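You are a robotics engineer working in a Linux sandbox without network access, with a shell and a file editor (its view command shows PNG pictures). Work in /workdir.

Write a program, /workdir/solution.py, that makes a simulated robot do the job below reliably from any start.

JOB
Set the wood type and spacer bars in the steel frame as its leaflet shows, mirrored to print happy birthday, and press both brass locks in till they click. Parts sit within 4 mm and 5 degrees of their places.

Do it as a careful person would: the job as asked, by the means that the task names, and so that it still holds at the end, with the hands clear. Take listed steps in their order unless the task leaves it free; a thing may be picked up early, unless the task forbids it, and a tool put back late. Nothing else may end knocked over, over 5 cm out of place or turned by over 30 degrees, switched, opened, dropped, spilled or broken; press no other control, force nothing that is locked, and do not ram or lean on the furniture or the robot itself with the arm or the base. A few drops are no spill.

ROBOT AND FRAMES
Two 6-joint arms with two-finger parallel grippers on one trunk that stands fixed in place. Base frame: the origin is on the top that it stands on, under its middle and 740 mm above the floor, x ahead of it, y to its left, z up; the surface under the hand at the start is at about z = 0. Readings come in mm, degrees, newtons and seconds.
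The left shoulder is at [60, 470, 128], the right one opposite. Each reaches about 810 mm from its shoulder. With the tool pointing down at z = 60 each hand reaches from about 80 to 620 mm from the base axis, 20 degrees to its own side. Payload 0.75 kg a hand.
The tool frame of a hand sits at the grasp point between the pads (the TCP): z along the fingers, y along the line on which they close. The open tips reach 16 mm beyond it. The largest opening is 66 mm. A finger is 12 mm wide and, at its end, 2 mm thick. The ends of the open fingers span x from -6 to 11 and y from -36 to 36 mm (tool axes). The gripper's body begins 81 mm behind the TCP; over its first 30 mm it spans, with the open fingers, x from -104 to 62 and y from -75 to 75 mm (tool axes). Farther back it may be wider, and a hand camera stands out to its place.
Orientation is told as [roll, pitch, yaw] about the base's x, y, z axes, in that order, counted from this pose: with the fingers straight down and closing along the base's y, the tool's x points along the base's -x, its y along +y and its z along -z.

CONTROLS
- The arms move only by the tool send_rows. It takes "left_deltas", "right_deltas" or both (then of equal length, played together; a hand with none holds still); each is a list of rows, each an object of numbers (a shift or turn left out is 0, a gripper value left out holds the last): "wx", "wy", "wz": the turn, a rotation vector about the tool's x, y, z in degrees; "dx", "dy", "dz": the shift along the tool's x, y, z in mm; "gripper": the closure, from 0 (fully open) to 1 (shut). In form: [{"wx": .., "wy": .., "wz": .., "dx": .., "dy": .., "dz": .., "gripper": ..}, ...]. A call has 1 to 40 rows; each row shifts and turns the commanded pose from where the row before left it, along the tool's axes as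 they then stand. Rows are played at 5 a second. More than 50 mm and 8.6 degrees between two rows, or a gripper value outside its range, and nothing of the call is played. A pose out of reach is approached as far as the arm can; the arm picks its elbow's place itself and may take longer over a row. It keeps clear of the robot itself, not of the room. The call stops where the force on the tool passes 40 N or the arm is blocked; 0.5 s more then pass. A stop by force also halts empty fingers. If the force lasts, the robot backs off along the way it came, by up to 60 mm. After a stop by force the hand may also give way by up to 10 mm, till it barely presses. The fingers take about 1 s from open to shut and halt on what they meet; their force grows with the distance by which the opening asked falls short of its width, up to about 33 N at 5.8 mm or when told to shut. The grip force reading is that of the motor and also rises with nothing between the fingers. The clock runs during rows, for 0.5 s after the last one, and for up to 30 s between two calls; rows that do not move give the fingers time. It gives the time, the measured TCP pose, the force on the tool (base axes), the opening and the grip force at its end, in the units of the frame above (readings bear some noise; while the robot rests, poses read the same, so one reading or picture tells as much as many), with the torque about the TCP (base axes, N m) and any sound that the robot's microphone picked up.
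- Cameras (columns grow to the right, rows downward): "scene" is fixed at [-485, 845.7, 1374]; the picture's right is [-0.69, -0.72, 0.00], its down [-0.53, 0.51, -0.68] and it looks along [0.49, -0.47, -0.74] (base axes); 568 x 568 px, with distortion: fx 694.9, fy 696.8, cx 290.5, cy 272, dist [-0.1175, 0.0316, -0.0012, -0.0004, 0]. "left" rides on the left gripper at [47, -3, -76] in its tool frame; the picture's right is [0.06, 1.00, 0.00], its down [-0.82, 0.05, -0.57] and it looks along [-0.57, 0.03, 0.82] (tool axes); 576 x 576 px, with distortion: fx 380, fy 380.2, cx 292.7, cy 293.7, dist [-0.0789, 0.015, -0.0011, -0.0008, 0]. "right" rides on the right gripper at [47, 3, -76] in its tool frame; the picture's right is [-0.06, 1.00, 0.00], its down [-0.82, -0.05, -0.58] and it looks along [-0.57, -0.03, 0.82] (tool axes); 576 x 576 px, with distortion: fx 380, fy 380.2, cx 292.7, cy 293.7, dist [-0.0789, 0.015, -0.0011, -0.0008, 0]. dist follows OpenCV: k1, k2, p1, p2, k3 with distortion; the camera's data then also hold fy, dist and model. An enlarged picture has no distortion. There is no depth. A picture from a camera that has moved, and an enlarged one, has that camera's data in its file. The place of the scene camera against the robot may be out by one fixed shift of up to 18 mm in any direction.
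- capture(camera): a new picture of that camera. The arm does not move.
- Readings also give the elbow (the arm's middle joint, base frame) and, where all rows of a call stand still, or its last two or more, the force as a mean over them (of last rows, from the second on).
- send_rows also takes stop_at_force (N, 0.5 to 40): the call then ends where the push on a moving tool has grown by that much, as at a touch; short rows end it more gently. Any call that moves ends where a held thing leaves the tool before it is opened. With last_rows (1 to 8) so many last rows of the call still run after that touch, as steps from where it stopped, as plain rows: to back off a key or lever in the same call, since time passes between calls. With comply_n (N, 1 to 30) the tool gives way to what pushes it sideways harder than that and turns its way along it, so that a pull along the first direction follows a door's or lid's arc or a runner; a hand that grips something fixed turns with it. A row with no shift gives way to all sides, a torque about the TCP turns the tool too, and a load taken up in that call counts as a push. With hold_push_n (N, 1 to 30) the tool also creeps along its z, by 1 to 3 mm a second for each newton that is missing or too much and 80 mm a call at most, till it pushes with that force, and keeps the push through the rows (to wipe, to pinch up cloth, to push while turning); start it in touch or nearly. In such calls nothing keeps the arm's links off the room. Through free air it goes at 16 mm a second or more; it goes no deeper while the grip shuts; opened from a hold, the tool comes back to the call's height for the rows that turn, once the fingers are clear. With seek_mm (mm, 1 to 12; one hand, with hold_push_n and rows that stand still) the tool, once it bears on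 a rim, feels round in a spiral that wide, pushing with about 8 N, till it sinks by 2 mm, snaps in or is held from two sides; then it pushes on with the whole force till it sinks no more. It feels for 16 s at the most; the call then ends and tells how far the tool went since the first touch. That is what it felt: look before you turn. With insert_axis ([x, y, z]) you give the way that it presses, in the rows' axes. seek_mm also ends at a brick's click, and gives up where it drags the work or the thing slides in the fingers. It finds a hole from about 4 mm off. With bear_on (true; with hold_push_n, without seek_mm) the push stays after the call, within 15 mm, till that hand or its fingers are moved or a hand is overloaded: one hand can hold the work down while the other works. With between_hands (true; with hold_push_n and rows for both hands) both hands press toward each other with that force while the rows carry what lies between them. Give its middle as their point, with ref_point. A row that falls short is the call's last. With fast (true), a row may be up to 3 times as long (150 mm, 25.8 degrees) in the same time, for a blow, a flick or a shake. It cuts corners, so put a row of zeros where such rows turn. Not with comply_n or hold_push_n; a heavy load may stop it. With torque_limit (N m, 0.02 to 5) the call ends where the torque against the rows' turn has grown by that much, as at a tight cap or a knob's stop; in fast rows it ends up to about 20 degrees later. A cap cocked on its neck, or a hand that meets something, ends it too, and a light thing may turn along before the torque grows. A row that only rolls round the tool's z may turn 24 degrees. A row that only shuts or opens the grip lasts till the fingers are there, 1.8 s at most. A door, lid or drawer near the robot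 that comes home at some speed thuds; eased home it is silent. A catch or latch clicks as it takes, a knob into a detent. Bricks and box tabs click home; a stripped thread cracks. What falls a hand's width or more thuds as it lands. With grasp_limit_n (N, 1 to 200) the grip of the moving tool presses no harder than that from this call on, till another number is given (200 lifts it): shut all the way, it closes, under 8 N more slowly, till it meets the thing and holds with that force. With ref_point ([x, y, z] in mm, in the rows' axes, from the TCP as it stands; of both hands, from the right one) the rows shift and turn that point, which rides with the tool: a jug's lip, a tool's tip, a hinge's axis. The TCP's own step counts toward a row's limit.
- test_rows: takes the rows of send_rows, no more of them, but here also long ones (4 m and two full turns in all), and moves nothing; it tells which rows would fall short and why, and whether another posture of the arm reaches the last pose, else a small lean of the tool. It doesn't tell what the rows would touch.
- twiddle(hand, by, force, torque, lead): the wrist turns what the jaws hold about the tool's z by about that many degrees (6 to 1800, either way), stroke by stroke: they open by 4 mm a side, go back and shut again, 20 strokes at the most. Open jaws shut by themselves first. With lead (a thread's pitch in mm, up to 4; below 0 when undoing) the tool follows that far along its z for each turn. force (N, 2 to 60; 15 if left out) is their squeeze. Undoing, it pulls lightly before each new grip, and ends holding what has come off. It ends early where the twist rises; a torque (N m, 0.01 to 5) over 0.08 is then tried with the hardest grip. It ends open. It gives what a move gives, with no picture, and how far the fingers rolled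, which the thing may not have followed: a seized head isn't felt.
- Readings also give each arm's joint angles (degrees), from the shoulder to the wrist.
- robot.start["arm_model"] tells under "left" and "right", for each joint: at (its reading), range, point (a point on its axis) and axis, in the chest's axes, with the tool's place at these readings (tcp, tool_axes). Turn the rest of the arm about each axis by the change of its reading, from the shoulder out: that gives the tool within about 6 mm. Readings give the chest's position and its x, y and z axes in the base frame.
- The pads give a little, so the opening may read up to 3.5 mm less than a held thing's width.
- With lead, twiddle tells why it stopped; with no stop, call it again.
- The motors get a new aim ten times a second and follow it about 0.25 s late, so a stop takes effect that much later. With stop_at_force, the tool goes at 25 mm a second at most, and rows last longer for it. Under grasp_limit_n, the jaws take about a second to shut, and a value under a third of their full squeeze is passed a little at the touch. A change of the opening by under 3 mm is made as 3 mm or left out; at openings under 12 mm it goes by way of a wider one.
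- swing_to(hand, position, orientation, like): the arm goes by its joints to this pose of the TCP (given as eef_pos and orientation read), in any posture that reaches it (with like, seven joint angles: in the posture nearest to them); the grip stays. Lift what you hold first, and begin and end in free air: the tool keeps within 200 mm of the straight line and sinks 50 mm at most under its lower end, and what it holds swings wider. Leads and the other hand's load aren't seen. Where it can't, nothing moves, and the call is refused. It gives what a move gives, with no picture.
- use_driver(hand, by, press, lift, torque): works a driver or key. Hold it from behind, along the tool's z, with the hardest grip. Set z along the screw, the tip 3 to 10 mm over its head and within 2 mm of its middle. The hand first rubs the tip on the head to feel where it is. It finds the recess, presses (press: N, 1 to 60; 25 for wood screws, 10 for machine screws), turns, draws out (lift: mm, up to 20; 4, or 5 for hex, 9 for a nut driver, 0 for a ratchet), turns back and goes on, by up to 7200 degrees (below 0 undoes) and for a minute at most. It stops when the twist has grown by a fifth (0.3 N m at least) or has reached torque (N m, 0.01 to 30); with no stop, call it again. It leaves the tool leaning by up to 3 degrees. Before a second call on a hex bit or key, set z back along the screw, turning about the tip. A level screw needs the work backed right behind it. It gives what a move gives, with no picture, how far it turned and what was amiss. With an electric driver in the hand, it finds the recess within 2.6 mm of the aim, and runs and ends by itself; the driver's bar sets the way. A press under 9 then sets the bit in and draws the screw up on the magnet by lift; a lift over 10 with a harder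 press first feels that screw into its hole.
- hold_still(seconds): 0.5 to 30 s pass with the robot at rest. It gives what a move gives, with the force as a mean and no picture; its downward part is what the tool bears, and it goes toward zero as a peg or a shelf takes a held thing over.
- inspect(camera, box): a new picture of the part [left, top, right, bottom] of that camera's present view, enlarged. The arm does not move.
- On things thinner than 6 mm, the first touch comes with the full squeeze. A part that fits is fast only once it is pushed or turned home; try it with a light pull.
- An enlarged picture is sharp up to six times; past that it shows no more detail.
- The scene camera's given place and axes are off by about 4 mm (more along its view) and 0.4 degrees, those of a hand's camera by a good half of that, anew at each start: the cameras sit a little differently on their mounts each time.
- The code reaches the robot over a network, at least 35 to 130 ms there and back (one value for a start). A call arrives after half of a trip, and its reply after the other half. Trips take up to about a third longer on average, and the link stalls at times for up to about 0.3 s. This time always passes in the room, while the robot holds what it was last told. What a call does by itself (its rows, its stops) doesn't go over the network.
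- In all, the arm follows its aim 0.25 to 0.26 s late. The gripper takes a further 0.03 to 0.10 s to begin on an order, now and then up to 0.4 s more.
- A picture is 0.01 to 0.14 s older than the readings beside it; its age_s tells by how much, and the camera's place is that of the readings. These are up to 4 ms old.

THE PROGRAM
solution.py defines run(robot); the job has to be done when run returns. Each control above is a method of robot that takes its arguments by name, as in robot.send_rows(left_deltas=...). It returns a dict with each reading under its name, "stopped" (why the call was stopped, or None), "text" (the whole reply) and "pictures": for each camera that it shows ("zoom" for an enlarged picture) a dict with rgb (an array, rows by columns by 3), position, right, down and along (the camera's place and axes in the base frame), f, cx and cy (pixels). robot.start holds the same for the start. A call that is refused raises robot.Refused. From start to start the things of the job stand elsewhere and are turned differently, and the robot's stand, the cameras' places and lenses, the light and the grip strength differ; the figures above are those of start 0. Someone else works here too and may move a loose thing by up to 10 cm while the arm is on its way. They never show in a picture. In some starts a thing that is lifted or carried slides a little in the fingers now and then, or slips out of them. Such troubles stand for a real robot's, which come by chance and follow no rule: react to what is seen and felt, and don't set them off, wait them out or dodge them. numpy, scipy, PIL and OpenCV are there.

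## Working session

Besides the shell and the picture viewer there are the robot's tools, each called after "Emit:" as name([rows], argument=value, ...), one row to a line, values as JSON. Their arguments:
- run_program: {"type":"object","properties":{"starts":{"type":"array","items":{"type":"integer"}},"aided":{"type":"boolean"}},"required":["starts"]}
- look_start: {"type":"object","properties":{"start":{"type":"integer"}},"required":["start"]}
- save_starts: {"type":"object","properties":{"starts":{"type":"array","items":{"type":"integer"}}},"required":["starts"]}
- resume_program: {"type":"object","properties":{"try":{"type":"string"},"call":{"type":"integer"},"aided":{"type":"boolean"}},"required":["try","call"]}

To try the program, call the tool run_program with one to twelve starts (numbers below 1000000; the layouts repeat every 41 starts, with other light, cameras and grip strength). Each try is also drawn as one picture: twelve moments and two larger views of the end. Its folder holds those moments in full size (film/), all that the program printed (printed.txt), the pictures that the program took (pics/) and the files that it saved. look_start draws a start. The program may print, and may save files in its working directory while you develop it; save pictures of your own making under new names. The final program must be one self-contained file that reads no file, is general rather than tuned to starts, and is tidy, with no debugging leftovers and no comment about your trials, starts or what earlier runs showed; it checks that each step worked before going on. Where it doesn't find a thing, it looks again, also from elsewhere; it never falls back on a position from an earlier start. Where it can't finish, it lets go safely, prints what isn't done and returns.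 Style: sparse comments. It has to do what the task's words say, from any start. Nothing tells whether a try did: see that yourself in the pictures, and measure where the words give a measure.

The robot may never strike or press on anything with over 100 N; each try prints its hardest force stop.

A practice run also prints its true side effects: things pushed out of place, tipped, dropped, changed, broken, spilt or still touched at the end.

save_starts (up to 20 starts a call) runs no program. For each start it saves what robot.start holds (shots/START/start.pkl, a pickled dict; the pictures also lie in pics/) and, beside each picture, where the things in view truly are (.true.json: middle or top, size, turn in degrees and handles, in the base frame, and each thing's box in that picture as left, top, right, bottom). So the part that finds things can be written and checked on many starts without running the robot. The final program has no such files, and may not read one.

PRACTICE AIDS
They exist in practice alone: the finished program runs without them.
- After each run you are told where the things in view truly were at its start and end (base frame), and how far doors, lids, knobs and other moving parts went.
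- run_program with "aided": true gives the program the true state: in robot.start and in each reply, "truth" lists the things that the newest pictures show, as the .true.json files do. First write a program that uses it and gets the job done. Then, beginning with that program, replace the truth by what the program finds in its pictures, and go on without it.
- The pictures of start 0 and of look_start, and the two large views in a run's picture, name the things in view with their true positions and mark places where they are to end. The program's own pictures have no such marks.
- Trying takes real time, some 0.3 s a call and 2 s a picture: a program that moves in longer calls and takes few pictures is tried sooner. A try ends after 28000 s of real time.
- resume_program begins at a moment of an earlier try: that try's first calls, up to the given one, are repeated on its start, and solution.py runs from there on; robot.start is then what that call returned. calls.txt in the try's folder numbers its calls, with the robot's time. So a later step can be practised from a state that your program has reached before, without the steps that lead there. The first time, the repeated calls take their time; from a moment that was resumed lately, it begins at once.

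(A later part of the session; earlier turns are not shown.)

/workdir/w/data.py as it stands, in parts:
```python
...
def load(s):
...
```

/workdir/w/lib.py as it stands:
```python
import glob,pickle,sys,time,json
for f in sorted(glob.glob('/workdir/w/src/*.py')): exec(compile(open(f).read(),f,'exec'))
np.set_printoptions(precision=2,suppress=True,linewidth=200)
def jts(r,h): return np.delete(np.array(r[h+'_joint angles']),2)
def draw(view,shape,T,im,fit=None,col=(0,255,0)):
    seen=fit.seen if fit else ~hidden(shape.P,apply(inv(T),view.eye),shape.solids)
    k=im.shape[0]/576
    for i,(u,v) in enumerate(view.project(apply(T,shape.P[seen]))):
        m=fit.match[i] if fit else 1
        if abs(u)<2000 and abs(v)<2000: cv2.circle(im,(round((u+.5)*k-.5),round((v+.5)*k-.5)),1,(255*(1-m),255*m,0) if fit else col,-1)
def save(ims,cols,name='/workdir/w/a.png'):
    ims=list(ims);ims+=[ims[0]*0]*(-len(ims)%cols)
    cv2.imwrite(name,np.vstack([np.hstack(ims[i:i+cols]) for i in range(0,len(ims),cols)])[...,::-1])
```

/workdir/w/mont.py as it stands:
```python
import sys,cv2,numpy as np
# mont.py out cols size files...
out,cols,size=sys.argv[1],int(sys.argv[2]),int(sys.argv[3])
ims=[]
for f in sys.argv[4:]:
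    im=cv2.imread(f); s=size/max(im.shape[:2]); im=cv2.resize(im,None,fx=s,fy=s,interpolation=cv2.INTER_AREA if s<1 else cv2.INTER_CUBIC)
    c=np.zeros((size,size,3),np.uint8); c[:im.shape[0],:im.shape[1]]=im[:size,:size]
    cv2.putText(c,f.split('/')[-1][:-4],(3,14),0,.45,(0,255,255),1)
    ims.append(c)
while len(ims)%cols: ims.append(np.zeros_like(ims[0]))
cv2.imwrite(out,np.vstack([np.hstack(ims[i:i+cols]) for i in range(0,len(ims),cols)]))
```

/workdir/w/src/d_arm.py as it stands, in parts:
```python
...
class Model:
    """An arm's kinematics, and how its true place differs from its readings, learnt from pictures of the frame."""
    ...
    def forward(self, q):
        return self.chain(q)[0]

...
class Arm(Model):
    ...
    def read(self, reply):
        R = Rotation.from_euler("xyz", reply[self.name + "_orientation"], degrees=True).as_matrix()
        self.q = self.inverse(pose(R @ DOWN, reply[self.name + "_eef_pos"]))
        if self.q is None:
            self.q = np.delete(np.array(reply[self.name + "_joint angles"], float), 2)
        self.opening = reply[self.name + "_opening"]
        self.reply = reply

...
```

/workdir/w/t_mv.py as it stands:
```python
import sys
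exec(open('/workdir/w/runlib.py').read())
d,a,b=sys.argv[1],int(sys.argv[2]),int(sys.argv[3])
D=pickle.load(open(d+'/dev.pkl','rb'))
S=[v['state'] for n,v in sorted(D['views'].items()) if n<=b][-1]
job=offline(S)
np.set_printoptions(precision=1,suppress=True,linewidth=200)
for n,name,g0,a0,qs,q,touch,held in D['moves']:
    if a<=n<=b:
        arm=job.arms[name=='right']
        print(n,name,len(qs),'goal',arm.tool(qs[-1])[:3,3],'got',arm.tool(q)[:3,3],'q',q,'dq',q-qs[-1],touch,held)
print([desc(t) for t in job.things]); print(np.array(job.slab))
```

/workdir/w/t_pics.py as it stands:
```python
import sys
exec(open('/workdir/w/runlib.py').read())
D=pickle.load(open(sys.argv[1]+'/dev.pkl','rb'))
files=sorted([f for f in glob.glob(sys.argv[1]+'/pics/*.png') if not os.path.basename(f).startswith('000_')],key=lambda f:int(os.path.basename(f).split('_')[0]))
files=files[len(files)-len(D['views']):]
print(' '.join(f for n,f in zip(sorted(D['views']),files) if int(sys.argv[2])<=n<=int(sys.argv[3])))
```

View /workdir/w/a.png

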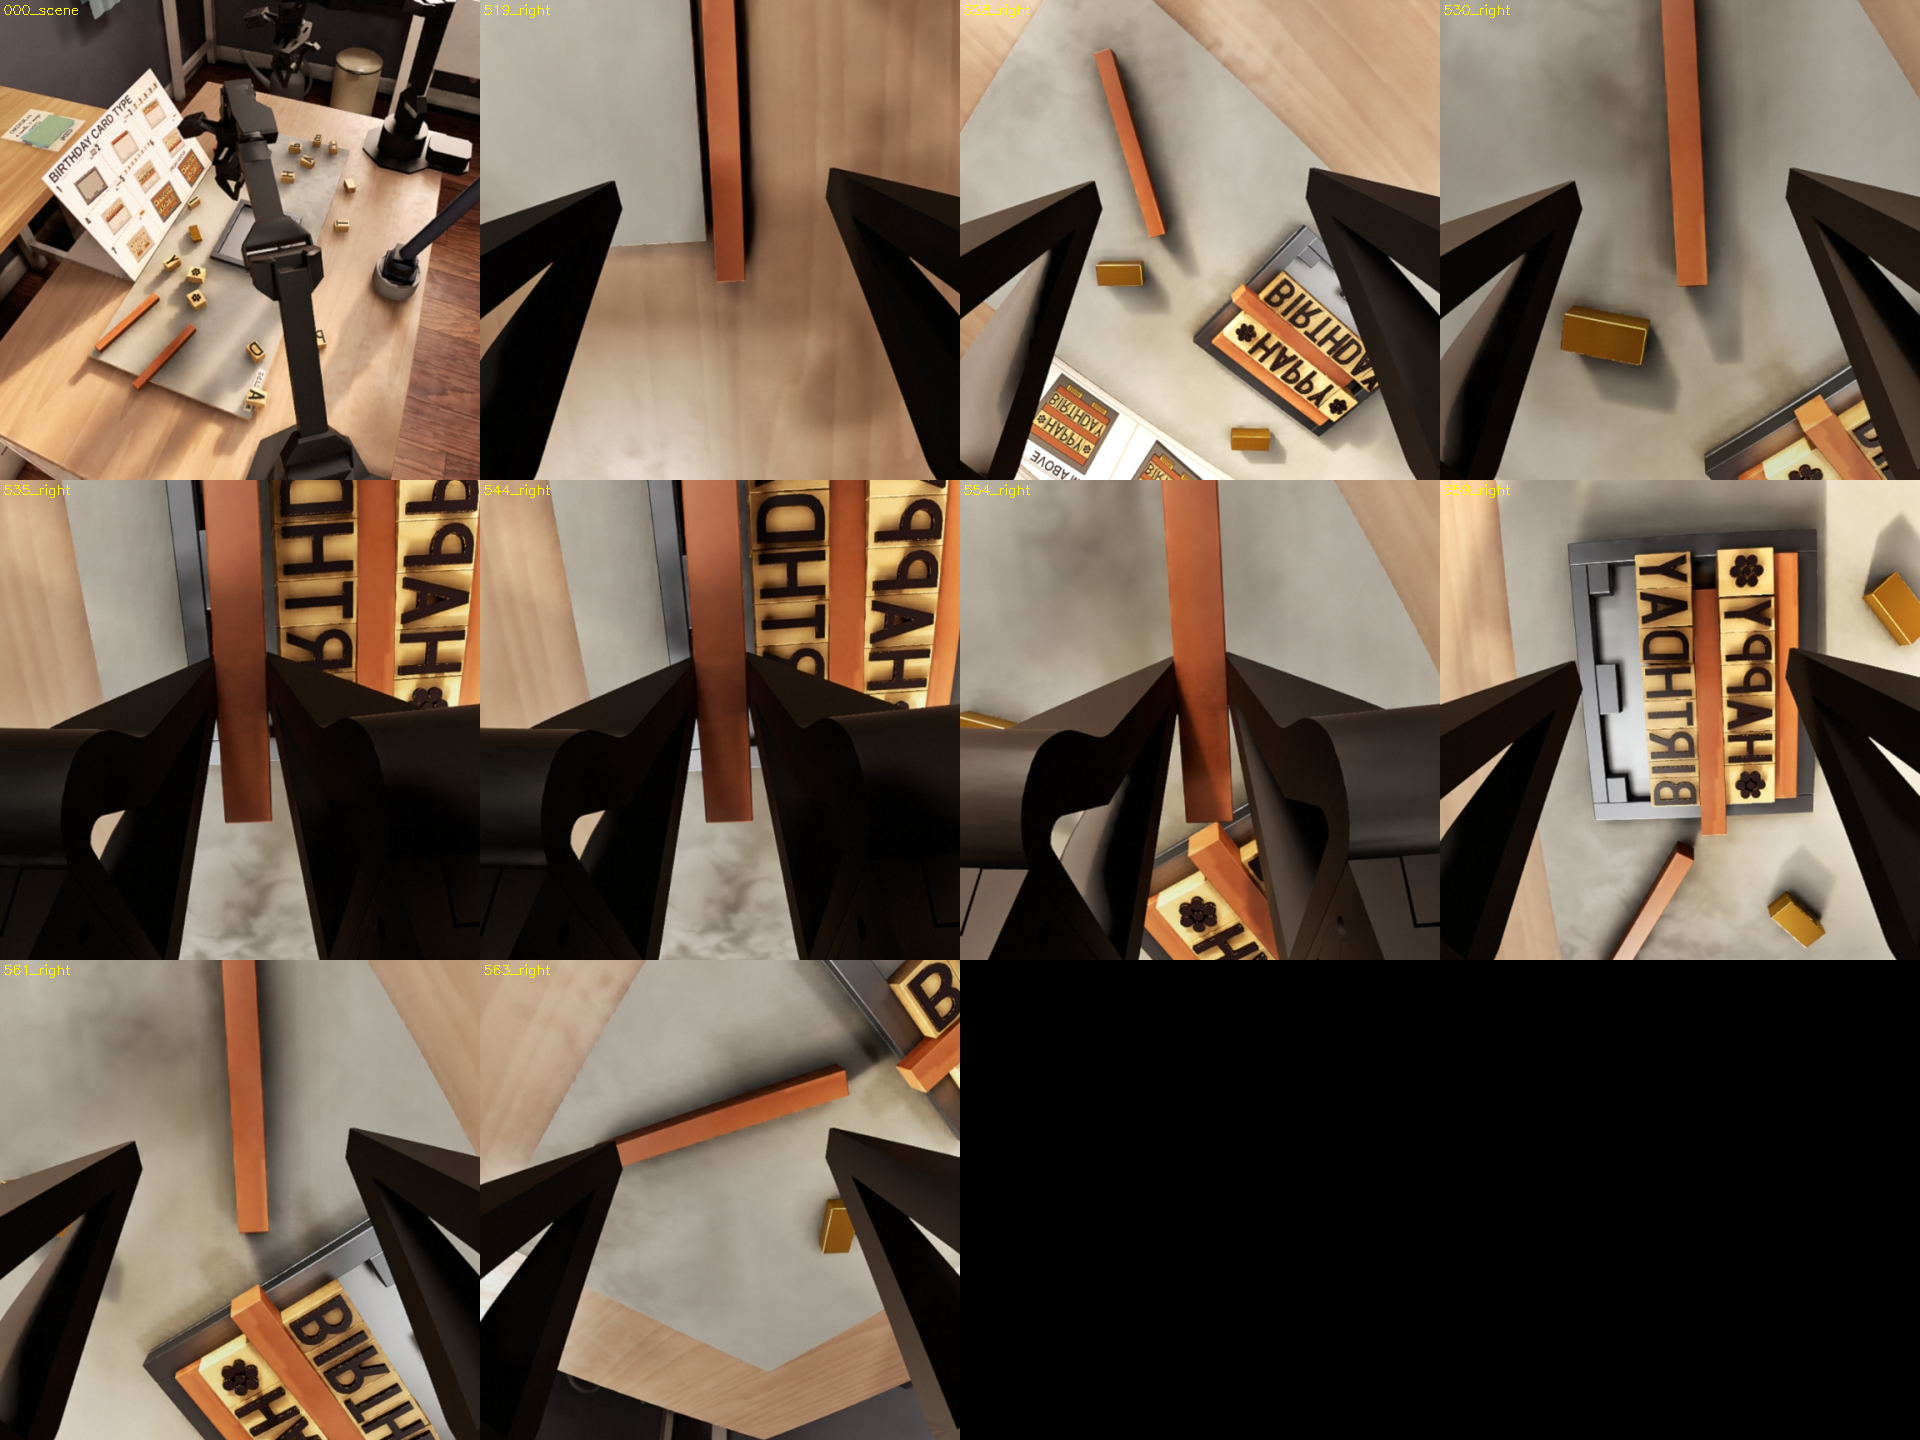

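```bash
cd /workdir/w; sed -n '/== step 8 /,/== step 10 /p' ../runs/028_start26/log.txt | cut -c1-150; python3 mont.py a.png 4 480 $(python3 t_pics.py ../runs/028_start26 204 262 | cut -d' ' -f1-12)
```

```text
== step 8 call 202 t 476.9 cpu 97
  [204] inspect bar@[492, 317, 18] 536/214 -> bar@[502, 349, 16] 356/142
  [208] pick left True open 15.8/17.0 tilt 25 q [ 1. 29. 79. 24. 80. 63.] 
  [210] sight F [328.8   1.8   9.1   0.   -0.1   0.4] G [-0.5 -0.7  0. ] pad [ 0.8 35.   7.6] q0.51
      [-21.5   4.   10.    5.   -0.    0. ] -> [-21.    2.   12.8   4.5  -0.1   0.1] 
      [-21.5  -4.    9.5   5.   -0.    0. ] -> [-20.7  -4.9  11.6   4.7  -0.2   0.2] 
      [-21.5  -2.   -2.    0.   -0.    0. ] -> [-21.   -5.    1.6  -0.6  -0.5   0.2] 
Trying again: the bar does not go in
== step 8 call 215 t 511.0 cpu 100
  [217] sight F [328.9   1.8   9.1  -0.   -0.1   0.4] G [-0.4 -2.4 -0.7] pad [ 0.9 34.6  7.8] q0.51
      [-21.5   4.   10.    5.    0.    0. ] -> [-21.6   3.2  11.5   4.8  -0.    0.1] 
      [-21.5  -4.    9.5   5.    0.    0. ] -> [-21.2  -4.   10.9   4.8   0.2   0.1] 
      [-21.5  -2.   -2.    0.    0.   -0. ] -> [-22.6  -3.1   1.3  -0.4  -0.2  -0.2] 
  [223] sight F [328.9   2.1   9.1   0.1  -0.1   0.3] None
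      meas bar True [-21.7   0.4   0.1] q0.59
== step 9 call 223 t 527.4 cpu 102
  [225] sight F [329.1   2.6   8.9   0.1   0.2   0.5] None
      [-12.   49.8  15.6] -> [-12.4  50.   15.3] [-1.7, -1.3, -1.0]
      [-12.  -50.2  15.6] -> [ -9.9 -54.4  30.1] [-1.6, 1.6, 5.3]
  [230] stroke 2 left [12.4 27. ]
  [232] sight F [329.7   1.5   9.2  -0.    0.1   0.5] None
      meas bar True [-21.9   0.6  -0.1] q0.64
  [234] sight F [331.2   2.9   8.9   0.2   0.3   0.5] None
      [-19.  -72.2  18.1] -> [-19.2 -71.5  16.7] [0.8, -0.9, -1.5]
      [-19.   71.8  18.1] -> [-18.4  73.4  17.5] [0.3, 1.0, -0.3]
  [239] stroke 2 left [13.6 14.5]
  [242] sight F [329.2   2.4   8.3  -0.    0.1   0.5] None
      [-12.  -76.8  23.6] -> [ -9.4 -74.4  29.8] [0.7, 0.9, 3.5]
  [245] stroke 1 right [26.7]
  [247] sight F [329.4   2.2   8.4   0.1   0.1   0.6] None
      [-12.  -49.8  15.6] -> [ -9.2 -45.1  27.6] [-0.6, 0.4, 6.0]
      [-12.   50.2  15.6] -> [-9.4 53.  23.4] [-1.2, 1.8, 2.6]
  [252] stroke 2 right [24.5 20.3]
== step 9 call 252 t 612.2 cpu 103
  [254] sight F [330.    2.7   8.7   0.1   0.1   0.5] None
      [ 3.3  0.8 10.6] -> [-3.9  3.8  9.3] [-3.1, -0.3, -1.3]
  [257] stroke 1 right [6.4]
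  [259] sight F [330.2   2.6   8.9   0.1   0.    0.5] None
      meas bar True [-0.2  0.4 -0.1] q0.77
  [263] inspect B@[293, -391, 17] 188/75 -> B@[294, -389, 18] 249/100
  [267] pick right True open 32.8/34.0 tilt 10 q [  20.  -23.  139.   -1.   56. -166.] 
  [270] sight F [329.7   2.8   9.2   0.   -0.    0.4] G [ -0.2 -15.4  -0.2] pad [ 0.2 -1.   4.9] q0.74
      [-10.    6.    2.5  -0.   -0.    0. ] -> [-10.3   7.2   2.2   0.3   0.1   0.1] 
      [-10.  -3.   2.  -0.  -0.   0.] -> [-10.4   0.7   1.7   0.6  -0.1   0. ] 
      [-10.   -2.   -2.5  -0.   -0.    0. ] -> [-11.3   0.5  -0.5   0.5   0.    0.1] 
  [276] sight F [329.7   2.8   9.    0.   -0.1   0.4] None
      meas B True [-11.3   0.1   0.3] q0.74
== step 10 call 276 t 668.5 cpu 108
```

View /workdir/w/a.png

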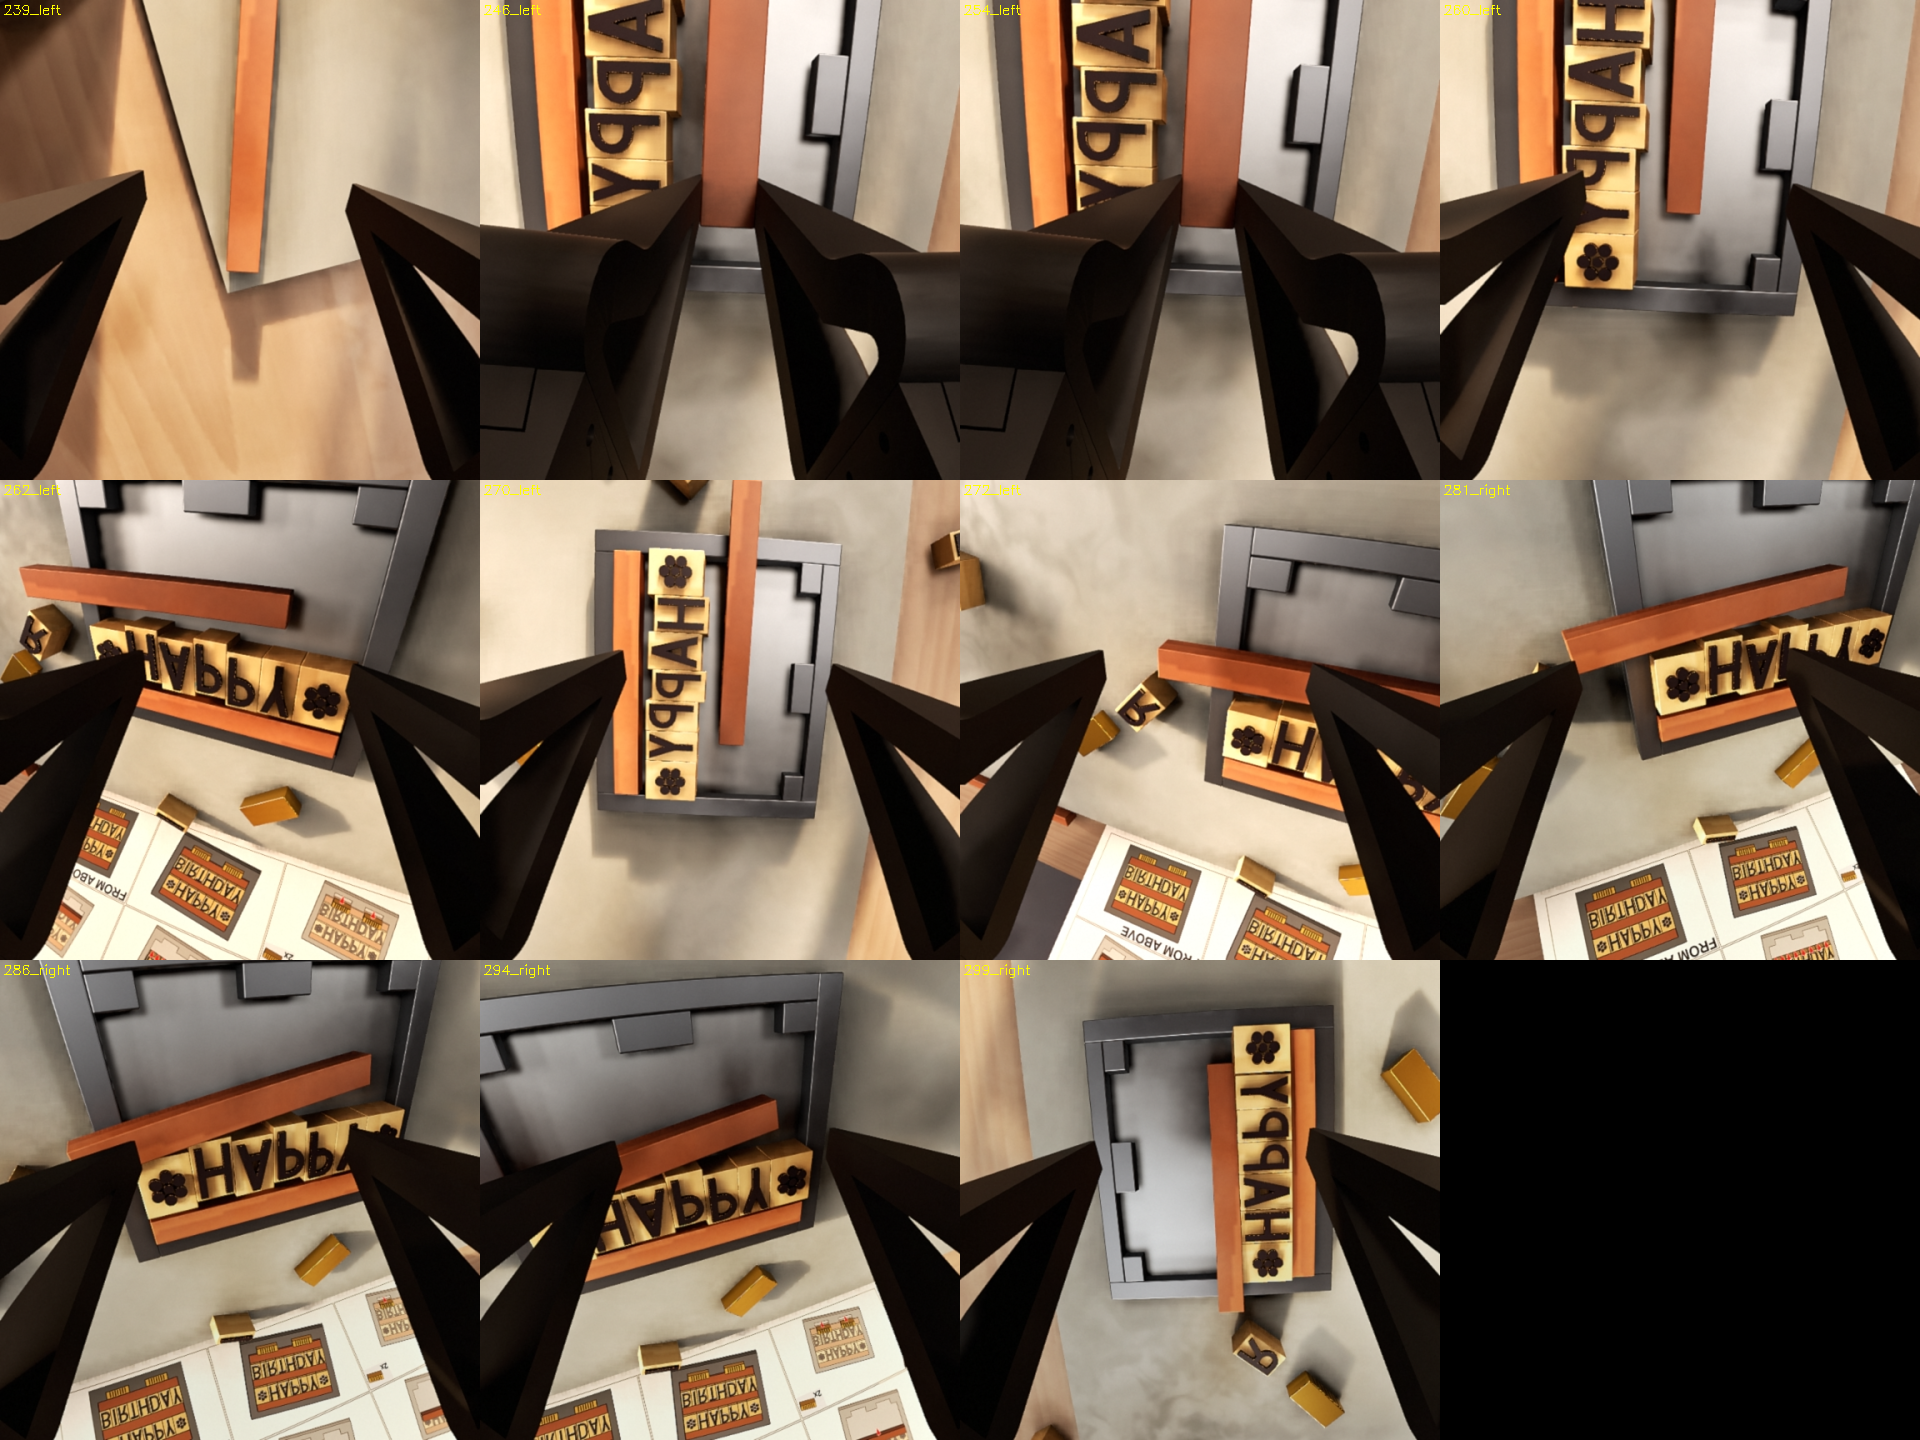

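```bash
cd /workdir/runs; for s in 20 21; do echo "#### $s"; grep -B6 -A7 -E "hand's way|not go in" 028_start$s/log.txt | cut -c1-150; done; echo "### 29"; sed -n '/== step 19/,$p' 028_start29/log.txt | cut -c1-150 | tail -42; grep -h "pick.*/17.0" 02[78]*/log.txt | awk '{print $6}' | sort | uniq -c | xargs
```

```text
#### 20
      meas P True [-13.    0.6  -0.1] q0.78
  [188] sight F [327.1  51.5   9.2  -0.    0.1   0.6] None
== step 6 call 188 t 437.9 cpu 77
  [190] inspect Y@[299, -135, 21] 201/80 -> Y@[299, -135, 22] 190/76
  [193] pick right True open 32.8/34.0 tilt 25 q [44. 25. 84. 21. 90. 45.] 
  [195] sight F [326.9  51.7   9.3  -0.2   0.    0.6] G [ 0.3 -0.1  0.5] pad [0.2 3.5 6.4] q0.69
Trying again: something is in the hand's way
== step 6 call 200 t 462.7 cpu 78
  [202] sight F [326.8  51.7   9.5  -0.2  -0.1   0.6] G [ 0.7 -1.   0.7] pad [0.2 3.4 6.2] q0.70
      [-10.    6.6   2.5   0.    0.   -0. ] -> [-10.4   9.    0.4   0.1  -0.1   0. ] 
      [-10.  -3.   2.   0.   0.  -0.] -> [-11.2   0.3   2.8   0.4  -0.2   0.1] 
      [-10.   -2.   -2.5   0.    0.   -0. ] -> [-11.4   1.2   0.1   0.3  -0.1   0.2] 
  [208] sight F [327.4  51.5   9.5   0.2   0.1   0.5] None
      meas Y True [-11.1   1.6  -0.1] q0.70
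--
  [224] inspect bar@[361, 455, 17] 529/211 -> bar@[366, 459, 6] 429/171
  [228] pick left True open 15.8/17.0 tilt 28 q [-4. 22. 93.  6. 91. 14.] 
  [230] sight F [325.9  50.9   8.7   0.1  -0.1   0.5] G [0.3 3.1 0.3] pad [-0.3 38.8 -4.9] q0.66
      [-23.2   4.   10.    5.   -0.   -0. ] -> [-22.    3.6  13.2   4.7  -0.1   0. ] 
      [-23.2  -4.    9.5   5.   -0.   -0. ] -> [-24.   -4.2   9.5   5.2  -0.   -0.1] 
      [-23.2  -2.   -2.    0.    0.   -0. ] -> [-22.5  -5.    3.6  -0.4  -0.1   0.1] 
Trying again: the bar does not go in
== step 8 call 235 t 548.9 cpu 86
  [237] sight F [325.   51.2   8.6   0.1  -0.1   0.4] G [ 0.5  0.5 -0. ] pad [-0.2 39.2 -6.3] q0.80
      [-23.2   4.   10.    5.    0.    0. ] -> [-23.8   4.4   8.9   5.1   0.1   0.2] 
      [-23.2  -4.    9.5   5.    0.    0. ] -> [-23.6  -0.8   7.2   5.3   0.2   0.3] 
      [-23.2  -2.   -2.    0.    0.   -0. ] -> [-20.8  -4.2   5.2  -0.9  -0.5   0.4] 
  [243] sight F [325.7  50.9   8.8   0.1   0.    0.5] None
      meas bar True [-21.4   0.6   0.1] q0.75
#### 21
      [-10.  -3.   2.  -0.   0.   0.] -> [-8.9 -0.1  2.6  0.6 -0.1 -0.1] 
      [-10.   -2.   -2.5  -0.    0.    0. ] -> [-9.8  0.7  1.4  0.5 -0.3  0.1] 
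  [147] sight F [326.5  -0.8   9.1  -0.1  -0.1  -0.4] None
      meas P True [-9.7  0.6  0.1] q0.80
== step 5 call 147 t 345.6 cpu 78
  [149] inspect P@[481, 40, 19] 207/59 -> P@[481, 38, 20] 213/85
Trying again: something is in the hand's way
== step 5 call 154 t 364.2 cpu 80
  [156] inspect P@[481, 38, 20] 213/85 -> P@[481, 38, 20] 224/90
  [160] pick right True open 32.9/34.0 tilt 25 q [  53.   52.   36.   -7.   67. -160.] 
  [162] sight F [326.5  -1.1   8.8  -0.2  -0.2  -0.4] G [-0.3 -0.1  0.2] pad [0.5 2.  0.3] q0.77
      [-10.    6.6   2.5  -0.   -0.   -0. ] -> [-10.8   5.7   2.   -0.3   0.1  -0.1] 
      [-10.  -3.   2.  -0.  -0.  -0.] -> [-10.   -0.7   2.5   0.4  -0.1  -0. ] 
      [-10.   -2.   -2.5  -0.   -0.   -0. ] -> [-10.5   0.2  -0.3   0.3  -0.1  -0.2] 
### 29
== step 19 call 488 t 1253.7 cpu 188
  [490] inspect lock_@[466, -138, 15] 149/0 -> lock_@[467, -132, 15] 254/40
  [494] pick right True open 21.0/22.0 tilt -0 q [ 39.  38.  59.   3.  83. -54.] rest [ 301.3 -191.6   15.5]
  [501] inspect lock_@[301, -192, 16] 254/0 -> lock_@[301, -192, 15] 296/64
  STOP 506 stopped in row 9 (right hand): the held thing left the tool; the commanded pose is now the measured one
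Trying again: the lock slipped out of the hand
== step 19 call 508 t 1305.6 cpu 194
  [510] inspect lock@[298, -188, 19] 165/57 -> lock@[298, -188, 20] 248/65
  [513] pick right True open 12.3/13.0 tilt 25 q [ 51.  24.  86.  -1.  95. -12.] 
  [515] sight F [326.8  -2.1   9.   -0.1  -0.   -0. ] G [ -0.5 -10.8   1. ] pad [ 0.6  0.2 21.6] q0.71
      [-3.  -4.  10.5 -9.  -0.  -0. ] -> [-2.  -3.2 11.1 -9.  -0.1  0. ] 
      [ 4. -4.  9. -9. -0. -0.] -> [ 4.  -3.9  8.6 -9.2  0.   0. ] 
      [ 3.  -4.   3.5 -9.  -0.  -0. ] -> [ 4.5 -1.5  7.  -8.6 -0.2 -0.1] 
      [ 3.   5.   2.5 -9.  -0.  -0. ] -> [ 5.5  6.7  7.  -8.5 -0.2 -0.2] 
      [ 2.  4. -0. -3.  0.  0.] -> [ 3.   6.9  5.2 -2.3 -0.1 -0.1] 
      [ 0.5  1.5 -2.5  0.   0.  -0. ] -> [ 2.1  6.1  3.9  1.1 -0.4  0.1] 
  [525] sight F [326.2  -1.   10.3  -0.1  -0.1  -0.3] None
      meas lock True [ 0.9  1.7 -0.6] q0.48
== step 20 call 525 t 1349.6 cpu 200
  [527] sight F [326.6  -2.    8.6   0.   -0.   -0.3] None
  SOUND 530 heard snap
      [-61.7 -44.3  14.5] -> [-60.8 -43.3  26.8] [-1.1, -4.8, 12.4]
== step 21 call 531 t 1364.6 cpu 200
  [534] sight F [326.6  -2.7   9.   -0.   -0.1  -0.4] None
      [-60.9  45.1  14.5] -> [-54.3  44.5  18.1] [0.8, 1.6, 1.1]
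      [-60.9  45.1   6.5] -> [-54.1  43.7  16.8] [-0.2, 4.0, 7.1]
      [-60.9  45.1  -0.5] -> [-53.8  43.1  16.4] [-1.3, 6.2, 16.4]
      [-60.9  45.1  -6.5] -> [-53.7  42.1  15.8] [-2.4, 9.0, 20.8]
Trying again: a lock does not click
== step 21 call 540 t 1387.9 cpu 200
  [542] sight F [326.1  -2.7   9.1  -0.   -0.1  -0.4] None
  SOUND 545 heard snap
      [-60.9  45.1  14.5] -> [-57.6  43.6  26.6] [-0.6, 3.7, 9.5]
  [548] sight F [326.4  -1.9   9.    0.   -0.3  -0.4] None
      meas lock True [ 0.6 -0.7  0.1] q0.71
DONE t 1402.1 []
2 13.9/17.0 9 15.7/17.0 25 15.8/17.0 22 15.9/17.0 12 16.0/17.0 3 16.1/17.0 1 23.9/17.0 13 32.9/17.0
```

```bash
cd /workdir/w; grep -h -A1 -E "heard snap" ../runs/02[78]*/log.txt | grep -E "^ +\[" | sed 's/[][]/ /g' | awk '{printf "%.1f,%.1f,%.0f,%.0f  ", $5-$1,$6-$2,$7,$3}'; echo;  python3 t_mv.py ../runs/028_start20 195 200 | head -6 | cut -c1-170; python3 t_mv.py ../runs/028_start21 148 154 | head -7| cut -c1-170; python3 t_mv.py ../runs/028_start29 532 537 | head -5| cut -c1-170; python3 mont.py a.png 4 480 $(python3 t_pics.py ../runs/028_start29 510 525) $(python3 t_pics.py ../runs/028_start20 224 224)
```

```text
2.5,5.5,27,6  2.5,-4.3,27,14  2.6,5.2,26,6  3.6,-6.4,26,6  0.7,1.5,28,14  1.7,-2.1,27,14  -0.1,4.6,27,6  1.8,-4.4,25,6  0.9,-5.5,25,6  1.7,-3.2,25,14  0.5,2.2,28,14  1.3,4.3,27,6  1.3,5.6,26,6  1.5,-4.3,24,6  2.9,5.7,27,6  0.2,-5.6,25,6  0.9,6.5,27,6  2.6,4.6,26,6  -0.2,1.8,27,14  0.5,-2.2,27,14  2.0,-2.4,27,14  -0.3,0.0,27,14  1.2,4.3,28,14  0.6,-2.5,27,14  3.9,4.4,26,6  -0.3,-1.6,27,14  0.1,1.4,26,14  1.3,-3.5,25,6  1.1,2.1,26,14  0.6,5.0,26,6  2.1,-2.2,25,6  1.2,-0.8,26,14  0.4,2.6,25,6  -0.1,0.3,28,14  0.6,3.0,27,14  2.0,-4.3,24,6  2.0,2.4,26,6  2.0,-2.5,28,14  0.9,4.5,27,14  0.4,-5.7,27,6  0.9,1.0,27,14  3.3,-1.5,27,14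  1.6,6.0,27,6  2.3,4.4,27,6  2.9,5.2,27,6  1.9,-4.9,27,14  
196 right 2 goal [349.5  96.2  64.8] got [354.6  96.3  63.8] q [ 57.3  49.8  45.6  16.6  66.1 143.5] dq [-0.4  1.1 -1.9 -0.2  1.1  0.3] False True
197 right 1 goal [349.5  96.2  64.8] got [354.6  96.5  64.1] q [ 57.4  49.8  45.5  16.5  66.  143.6] dq [-0.3  1.1 -1.9 -0.3  1.   0.3] False True
198 right 1 goal [349.5  96.2  64.8] got [354.6  96.5  64.6] q [ 57.3  49.7  45.6  16.6  66.  143.4] dq [-0.4  1.  -1.9 -0.2  1.   0.2] False True
199 right 1 goal [349.5  96.2  64.8] got [354.6  96.7  64.8] q [ 57.4  49.8  45.5  16.6  66.1 143.5] dq [-0.4  1.  -2.  -0.2  1.1  0.2] False True
200 right 3 goal [354.6  96.7  85. ] got [359.3  97.7  86.5] q [ 57.1  50.7  39.5  15.8  71.2 144.9] dq [-0.2  1.4 -3.  -0.4  1.7  0.6] False True
['T@[201, 331, 19] 232/93', 'D@[294, 367, 18] 217/68', 'R@[501, -85, 19] 203/81', 'flower@[321, 266, 19] 200/80', 'I@[499, 67, 18] 188/75', 'Y@[419, 247, 19] 177/71', 'A@
148 right 25 goal [477.2  37.3  93.5] got [479.8  37.3  84.8] q [  52.7   56.5   28.9   -6.8   71.9 -161.1] dq [-0.2  1.2 -0.7 -0.1 -0.2 -0. ] False False
150 right 8 goal [476.8  35.4  51.3] got [473.7  37.1  60.2] q [  53.1   51.8   43.    -7.7   60.6 -158.9] dq [ 0.3 -1.   0.4  0.   0.2  0.4] False False
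151 right 1 goal [476.8  35.4  51.3] got [474.1  36.9  60.4] q [  53.1   51.9   42.9   -7.7   60.7 -158.8] dq [ 0.3 -1.   0.3 -0.   0.2  0.4] False False
152 right 1 goal [476.8  35.4  51.3] got [474.2  36.9  60.6] q [  53.1   51.7   43.2   -7.6   60.5 -158.9] dq [ 0.2 -1.1  0.5  0.1 -0.   0.4] False False
153 right 1 goal [476.8  35.4  51.3] got [474.2  37.   60.6] q [  53.1   51.8   43.1   -7.6   60.5 -158.9] dq [ 0.3 -1.1  0.5  0.1  0.   0.4] False False
154 right 5 goal [474.2  37.   85. ] got [471.4  37.9  94. ] q [  53.3   50.4   39.5   -7.2   65.  -159.4] dq [ 0.2 -1.   0.3  0.   0.3  0.2] False False
['flower@[358, 200, 19] 246/98', 'H@[478, -65, 20] 243/97', 'Y@[409, 160, 20] 230/92', 'R@[493, -113, 19] 209/84', 'P@[481, 40, 19] 207/59', 'D@[290, 386, 19] 205/77', 'Y
532 right 12 goal [ 250. -340.  230.] got [ 249.9 -339.6  232.5] q [ 33.3 -24.6 113.    3.2  91.6  32.2] dq [ 0.2 -0.1 -0.4 -0.1  0.3 -0. ] False False
533 left 12 goal [265.9  45.6 121.4] got [266.4  47.4 120.5] q [ 62.2  19.1  85.1   4.1  69.3 149.5] dq [-0.2  0.   0.1  0.2  0.3 -0.2] False False
535 left 8 goal [266.   45.1  67.3] got [265.5  45.6  66.9] q [ 62.5  22.4  90.7   4.3  60.1 148.9] dq [-0.   0.   0.1  0.1  0.1 -0.1] False False
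536 left 7 goal [266.   45.1  39.3] got [272.4  44.6  42.8] q [ 62.   24.5  92.5   4.   55.2 148.6] dq [-0.5 -0.2 -0.3 -0.4 -0.4  0. ] True False
537 left 2 goal [266.   45.1  31.3] got [272.5  43.9  41.5] q [ 62.   24.5  92.7   4.1  54.6 148.6] dq [-0.5 -0.9 -0.6 -0.4  0.3  0.2] True False
```

View /workdir/w/a.png

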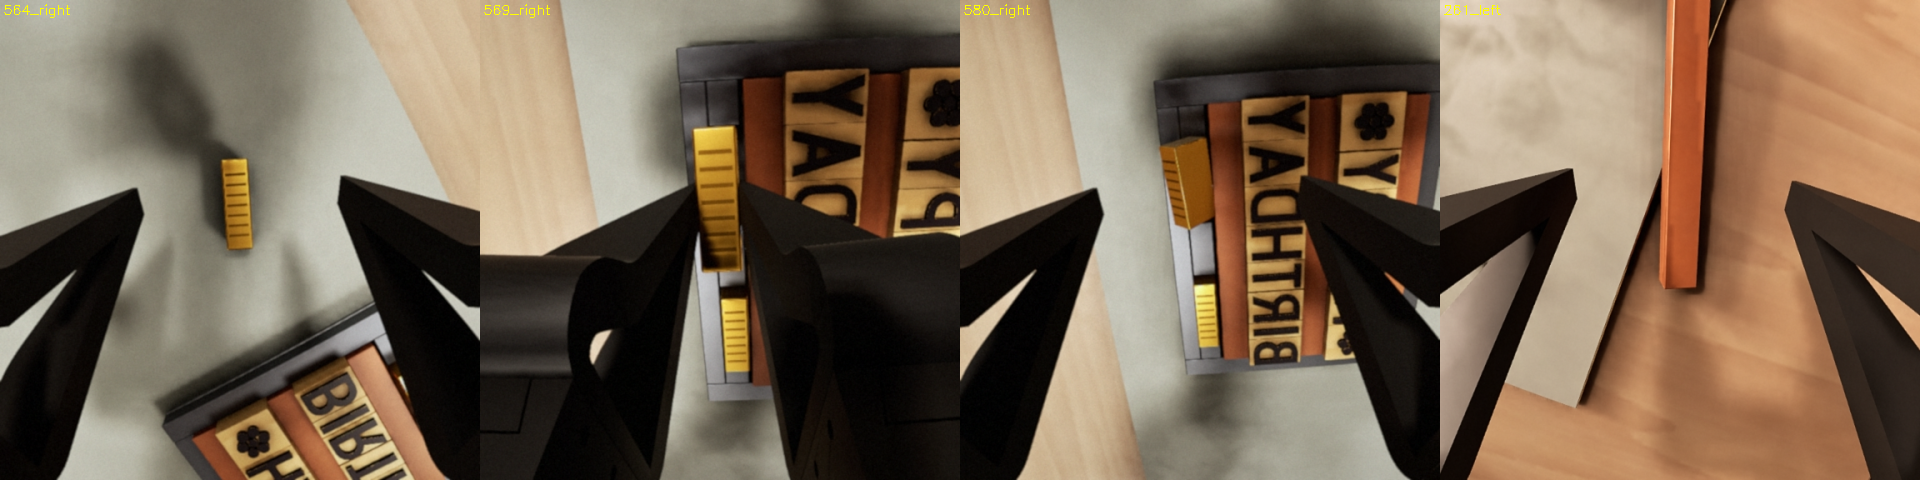

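```bash
cd /workdir/w; cat > t_trust.py <<'E'
exec(open('/workdir/w/runlib.py').read())
np.set_printoptions(precision=2,suppress=True,linewidth=200)
M={'left':Model(1),'right':Model(-1)}
R=[]
for ri,d in enumerate(sorted(glob.glob('/workdir/runs/028_*'))):
    D=pickle.load(open(d+'/dev.pkl','rb'))
    for nm in M:
        mv=[m for m in D['moves'] if m[1]==nm]
        off=lambda m:M[nm].forward(m[5])[:3,3]-M[nm].forward(m[4][-1])[:3,3]
        for p,a,b in zip(mv,mv[1:],mv[2:]):
            if a[6] or b[6]: continue
            R.append((np.abs(a[5]-a[4][-1]).max(),*off(a),*off(b),a[5][2],len(a[4]),np.abs(a[5]-a[4][-1]).argmax(),p[6]))
R=np.array(R)
for lo,hi in ((0,.3),(.3,.6),(.6,.9),(.9,1.2),(1.2,1.6),(1.6,2.5),(2.5,99)):
    s=(R[:,0]>lo)&(R[:,0]<=hi);a,b=R[s,1:4],R[s,4:7]
    print(lo,hi,s.sum(),'slope %.2f'%((a*b).sum()/(a*a).sum()),'rms a %.1f b %.1f'%(np.sqrt((a*a).sum(1).mean()),np.sqrt((b*b).sum(1).mean())),np.bincount(R[s,9].astype(int),minlength=6))
s=R[:,0]>1.2;print(R[s].round(1))
E
python3 t_trust.py; grep -h -A1 "pick .*/13.0" ../runs/02[78]*/log.txt | grep -o "G \[.*" | sed 's/[][]/ /g' | awk '{printf "%s/%s/%s ", $3,$8,$9}'
```

```text
0 0.3 1024 slope -0.04 rms a 1.6 b 1.9 [117 144 216 126 225 196]
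0.3 0.6 1077 slope 0.01 rms a 2.3 b 1.9 [ 75 119 340  60 241 242]
0.6 0.9 148 slope 0.11 rms a 3.0 b 2.3 [ 4 10 77  2 16 39]
0.9 1.2 39 slope 0.12 rms a 5.3 b 4.9 [ 2  7 20  0  3  7]
1.2 1.6 13 slope -0.59 rms a 3.0 b 2.8 [1 0 9 0 0 3]
1.6 2.5 6 slope 0.62 rms a 4.6 b 4.7 [0 0 6 0 0 0]
2.5 99 1 slope -0.69 rms a 4.9 b 4.5 [0 0 1 0 0 0]
[[  1.3  -2.2  -1.2   1.    1.2  -0.3  -0.3 131.5   8.    0.    0. ]
 [  1.3   1.8  -0.8   1.3  -1.1   1.7  -0.3 113.8   1.    5.    0. ]
 [  1.5  -1.1   1.7  -0.3   0.5  -0.    0.4 114.    1.    5.    0. ]
 [  1.2  -1.3   1.8  -2.7   0.2  -1.9   0.4  50.1  15.    2.    0. ]
 [  2.    0.2  -1.9   0.4   0.4   1.5  -1.2  31.7  17.    2.    0. ]
 [  2.2  -3.8  -2.2   0.3   5.1   0.   -1.   49.4  10.    2.    0. ]
 [  1.9   5.1   0.   -1.    5.1   0.2  -0.7  45.6   2.    2.    0. ]
 [  1.9   5.1   0.2  -0.7   5.1   0.2  -0.2  45.5   1.    2.    0. ]
 [  1.9   5.1   0.2  -0.2   5.1   0.4  -0.   45.6   1.    2.    0. ]
 [  2.    5.1   0.4  -0.    4.6   0.9   1.5  45.5   1.    2.    0. ]
 [  3.    4.6   0.9   1.5  -3.    1.6  -2.9  39.5   3.    2.    0. ]
 [  1.2  -3.1  -2.   -0.9   0.9   1.6  -0.3  59.3  20.    2.    0. ]
 [  1.2  -0.    0.4   1.8   1.3   0.2  -2.2 131.1   8.    5.    0. ]
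 [  1.2  -1.5   0.5  -1.    1.7   0.3  -3.1  38.5  18.    2.    0. ]
 [  1.4   0.3  -0.3   3.6  -1.8   0.2  -4.1  29.6  19.    2.    0. ]
 [  1.5  -0.9   0.2  -5.1   0.1  -0.3   4.8  39.7   1.    2.    0. ]
 [  1.6   1.8   1.9   0.9   1.3  -0.7   0.1  64.3  14.    2.    0. ]
 [  1.4  -1.1  -0.6  -1.3  -0.2  -1.   -1.1  66.8   6.    2.    1. ]
 [  1.2   1.3   1.2  -1.   -1.5  -3.   -1.9  50.7  10.    2.    0. ]
 [  1.3  -1.5  -3.   -1.9   1.1   1.8   1.7  53.2   1.    2.    0. ]]
-0.2/6.6/q0.72 0.7/8./q0.76 -3./6.8/q0.81 -1.6/7.1/q0.76 -1.3/9.8/q0.76 -0.4/10.8/q0.77 0.7/8.1/q0.77 -1.6/7.8/q0.71 -1.6/7.4/q0.77 -0.5/10.3/q0.81 1.5/8.7/q0.72 1.7/10.4/q0.74 0.3/11./q0.81 -2.8/9.2/q0.75 2.1/10.4/q0.75 1.2/10.5/q0.72 1.4/10.4/q0.80 -0.6/8.2/q0.85 2.4/8.4/q0.85 2.5/8.6/q0.81 -1.4/8.7/q0.72 -0.8/10.8/q0.75 2.8/9.3/q0.77 -2.3/8.8/q0.75 0.2/9.7/q0.79 0.9/11.7/q0.82 0.6/10.1/q0.75 0.6/9.3/q0.71 0.7/9.4/q0.74 1.5/9.4/q0.72 1.9/9.4/q0.80 0.7/9.6/q0.81 -1.1/8.1/q0.78 0.6/9.1/q0.80 -3./10.6/q0.74 2.2/9.4/q0.79 1.3/9.4/q0.75 0.5/9.2/q0.78 -0.3/8.9/q0.70 -1.7/9.2/q0.73 -2.8/6.7/q0.72 -10.8/21.6/q0.71 -5.1/8.5/q0.82 0.4/8.3/q0.74 2.4/10.4/q0.75 1.7/8.1/q0.74 
```

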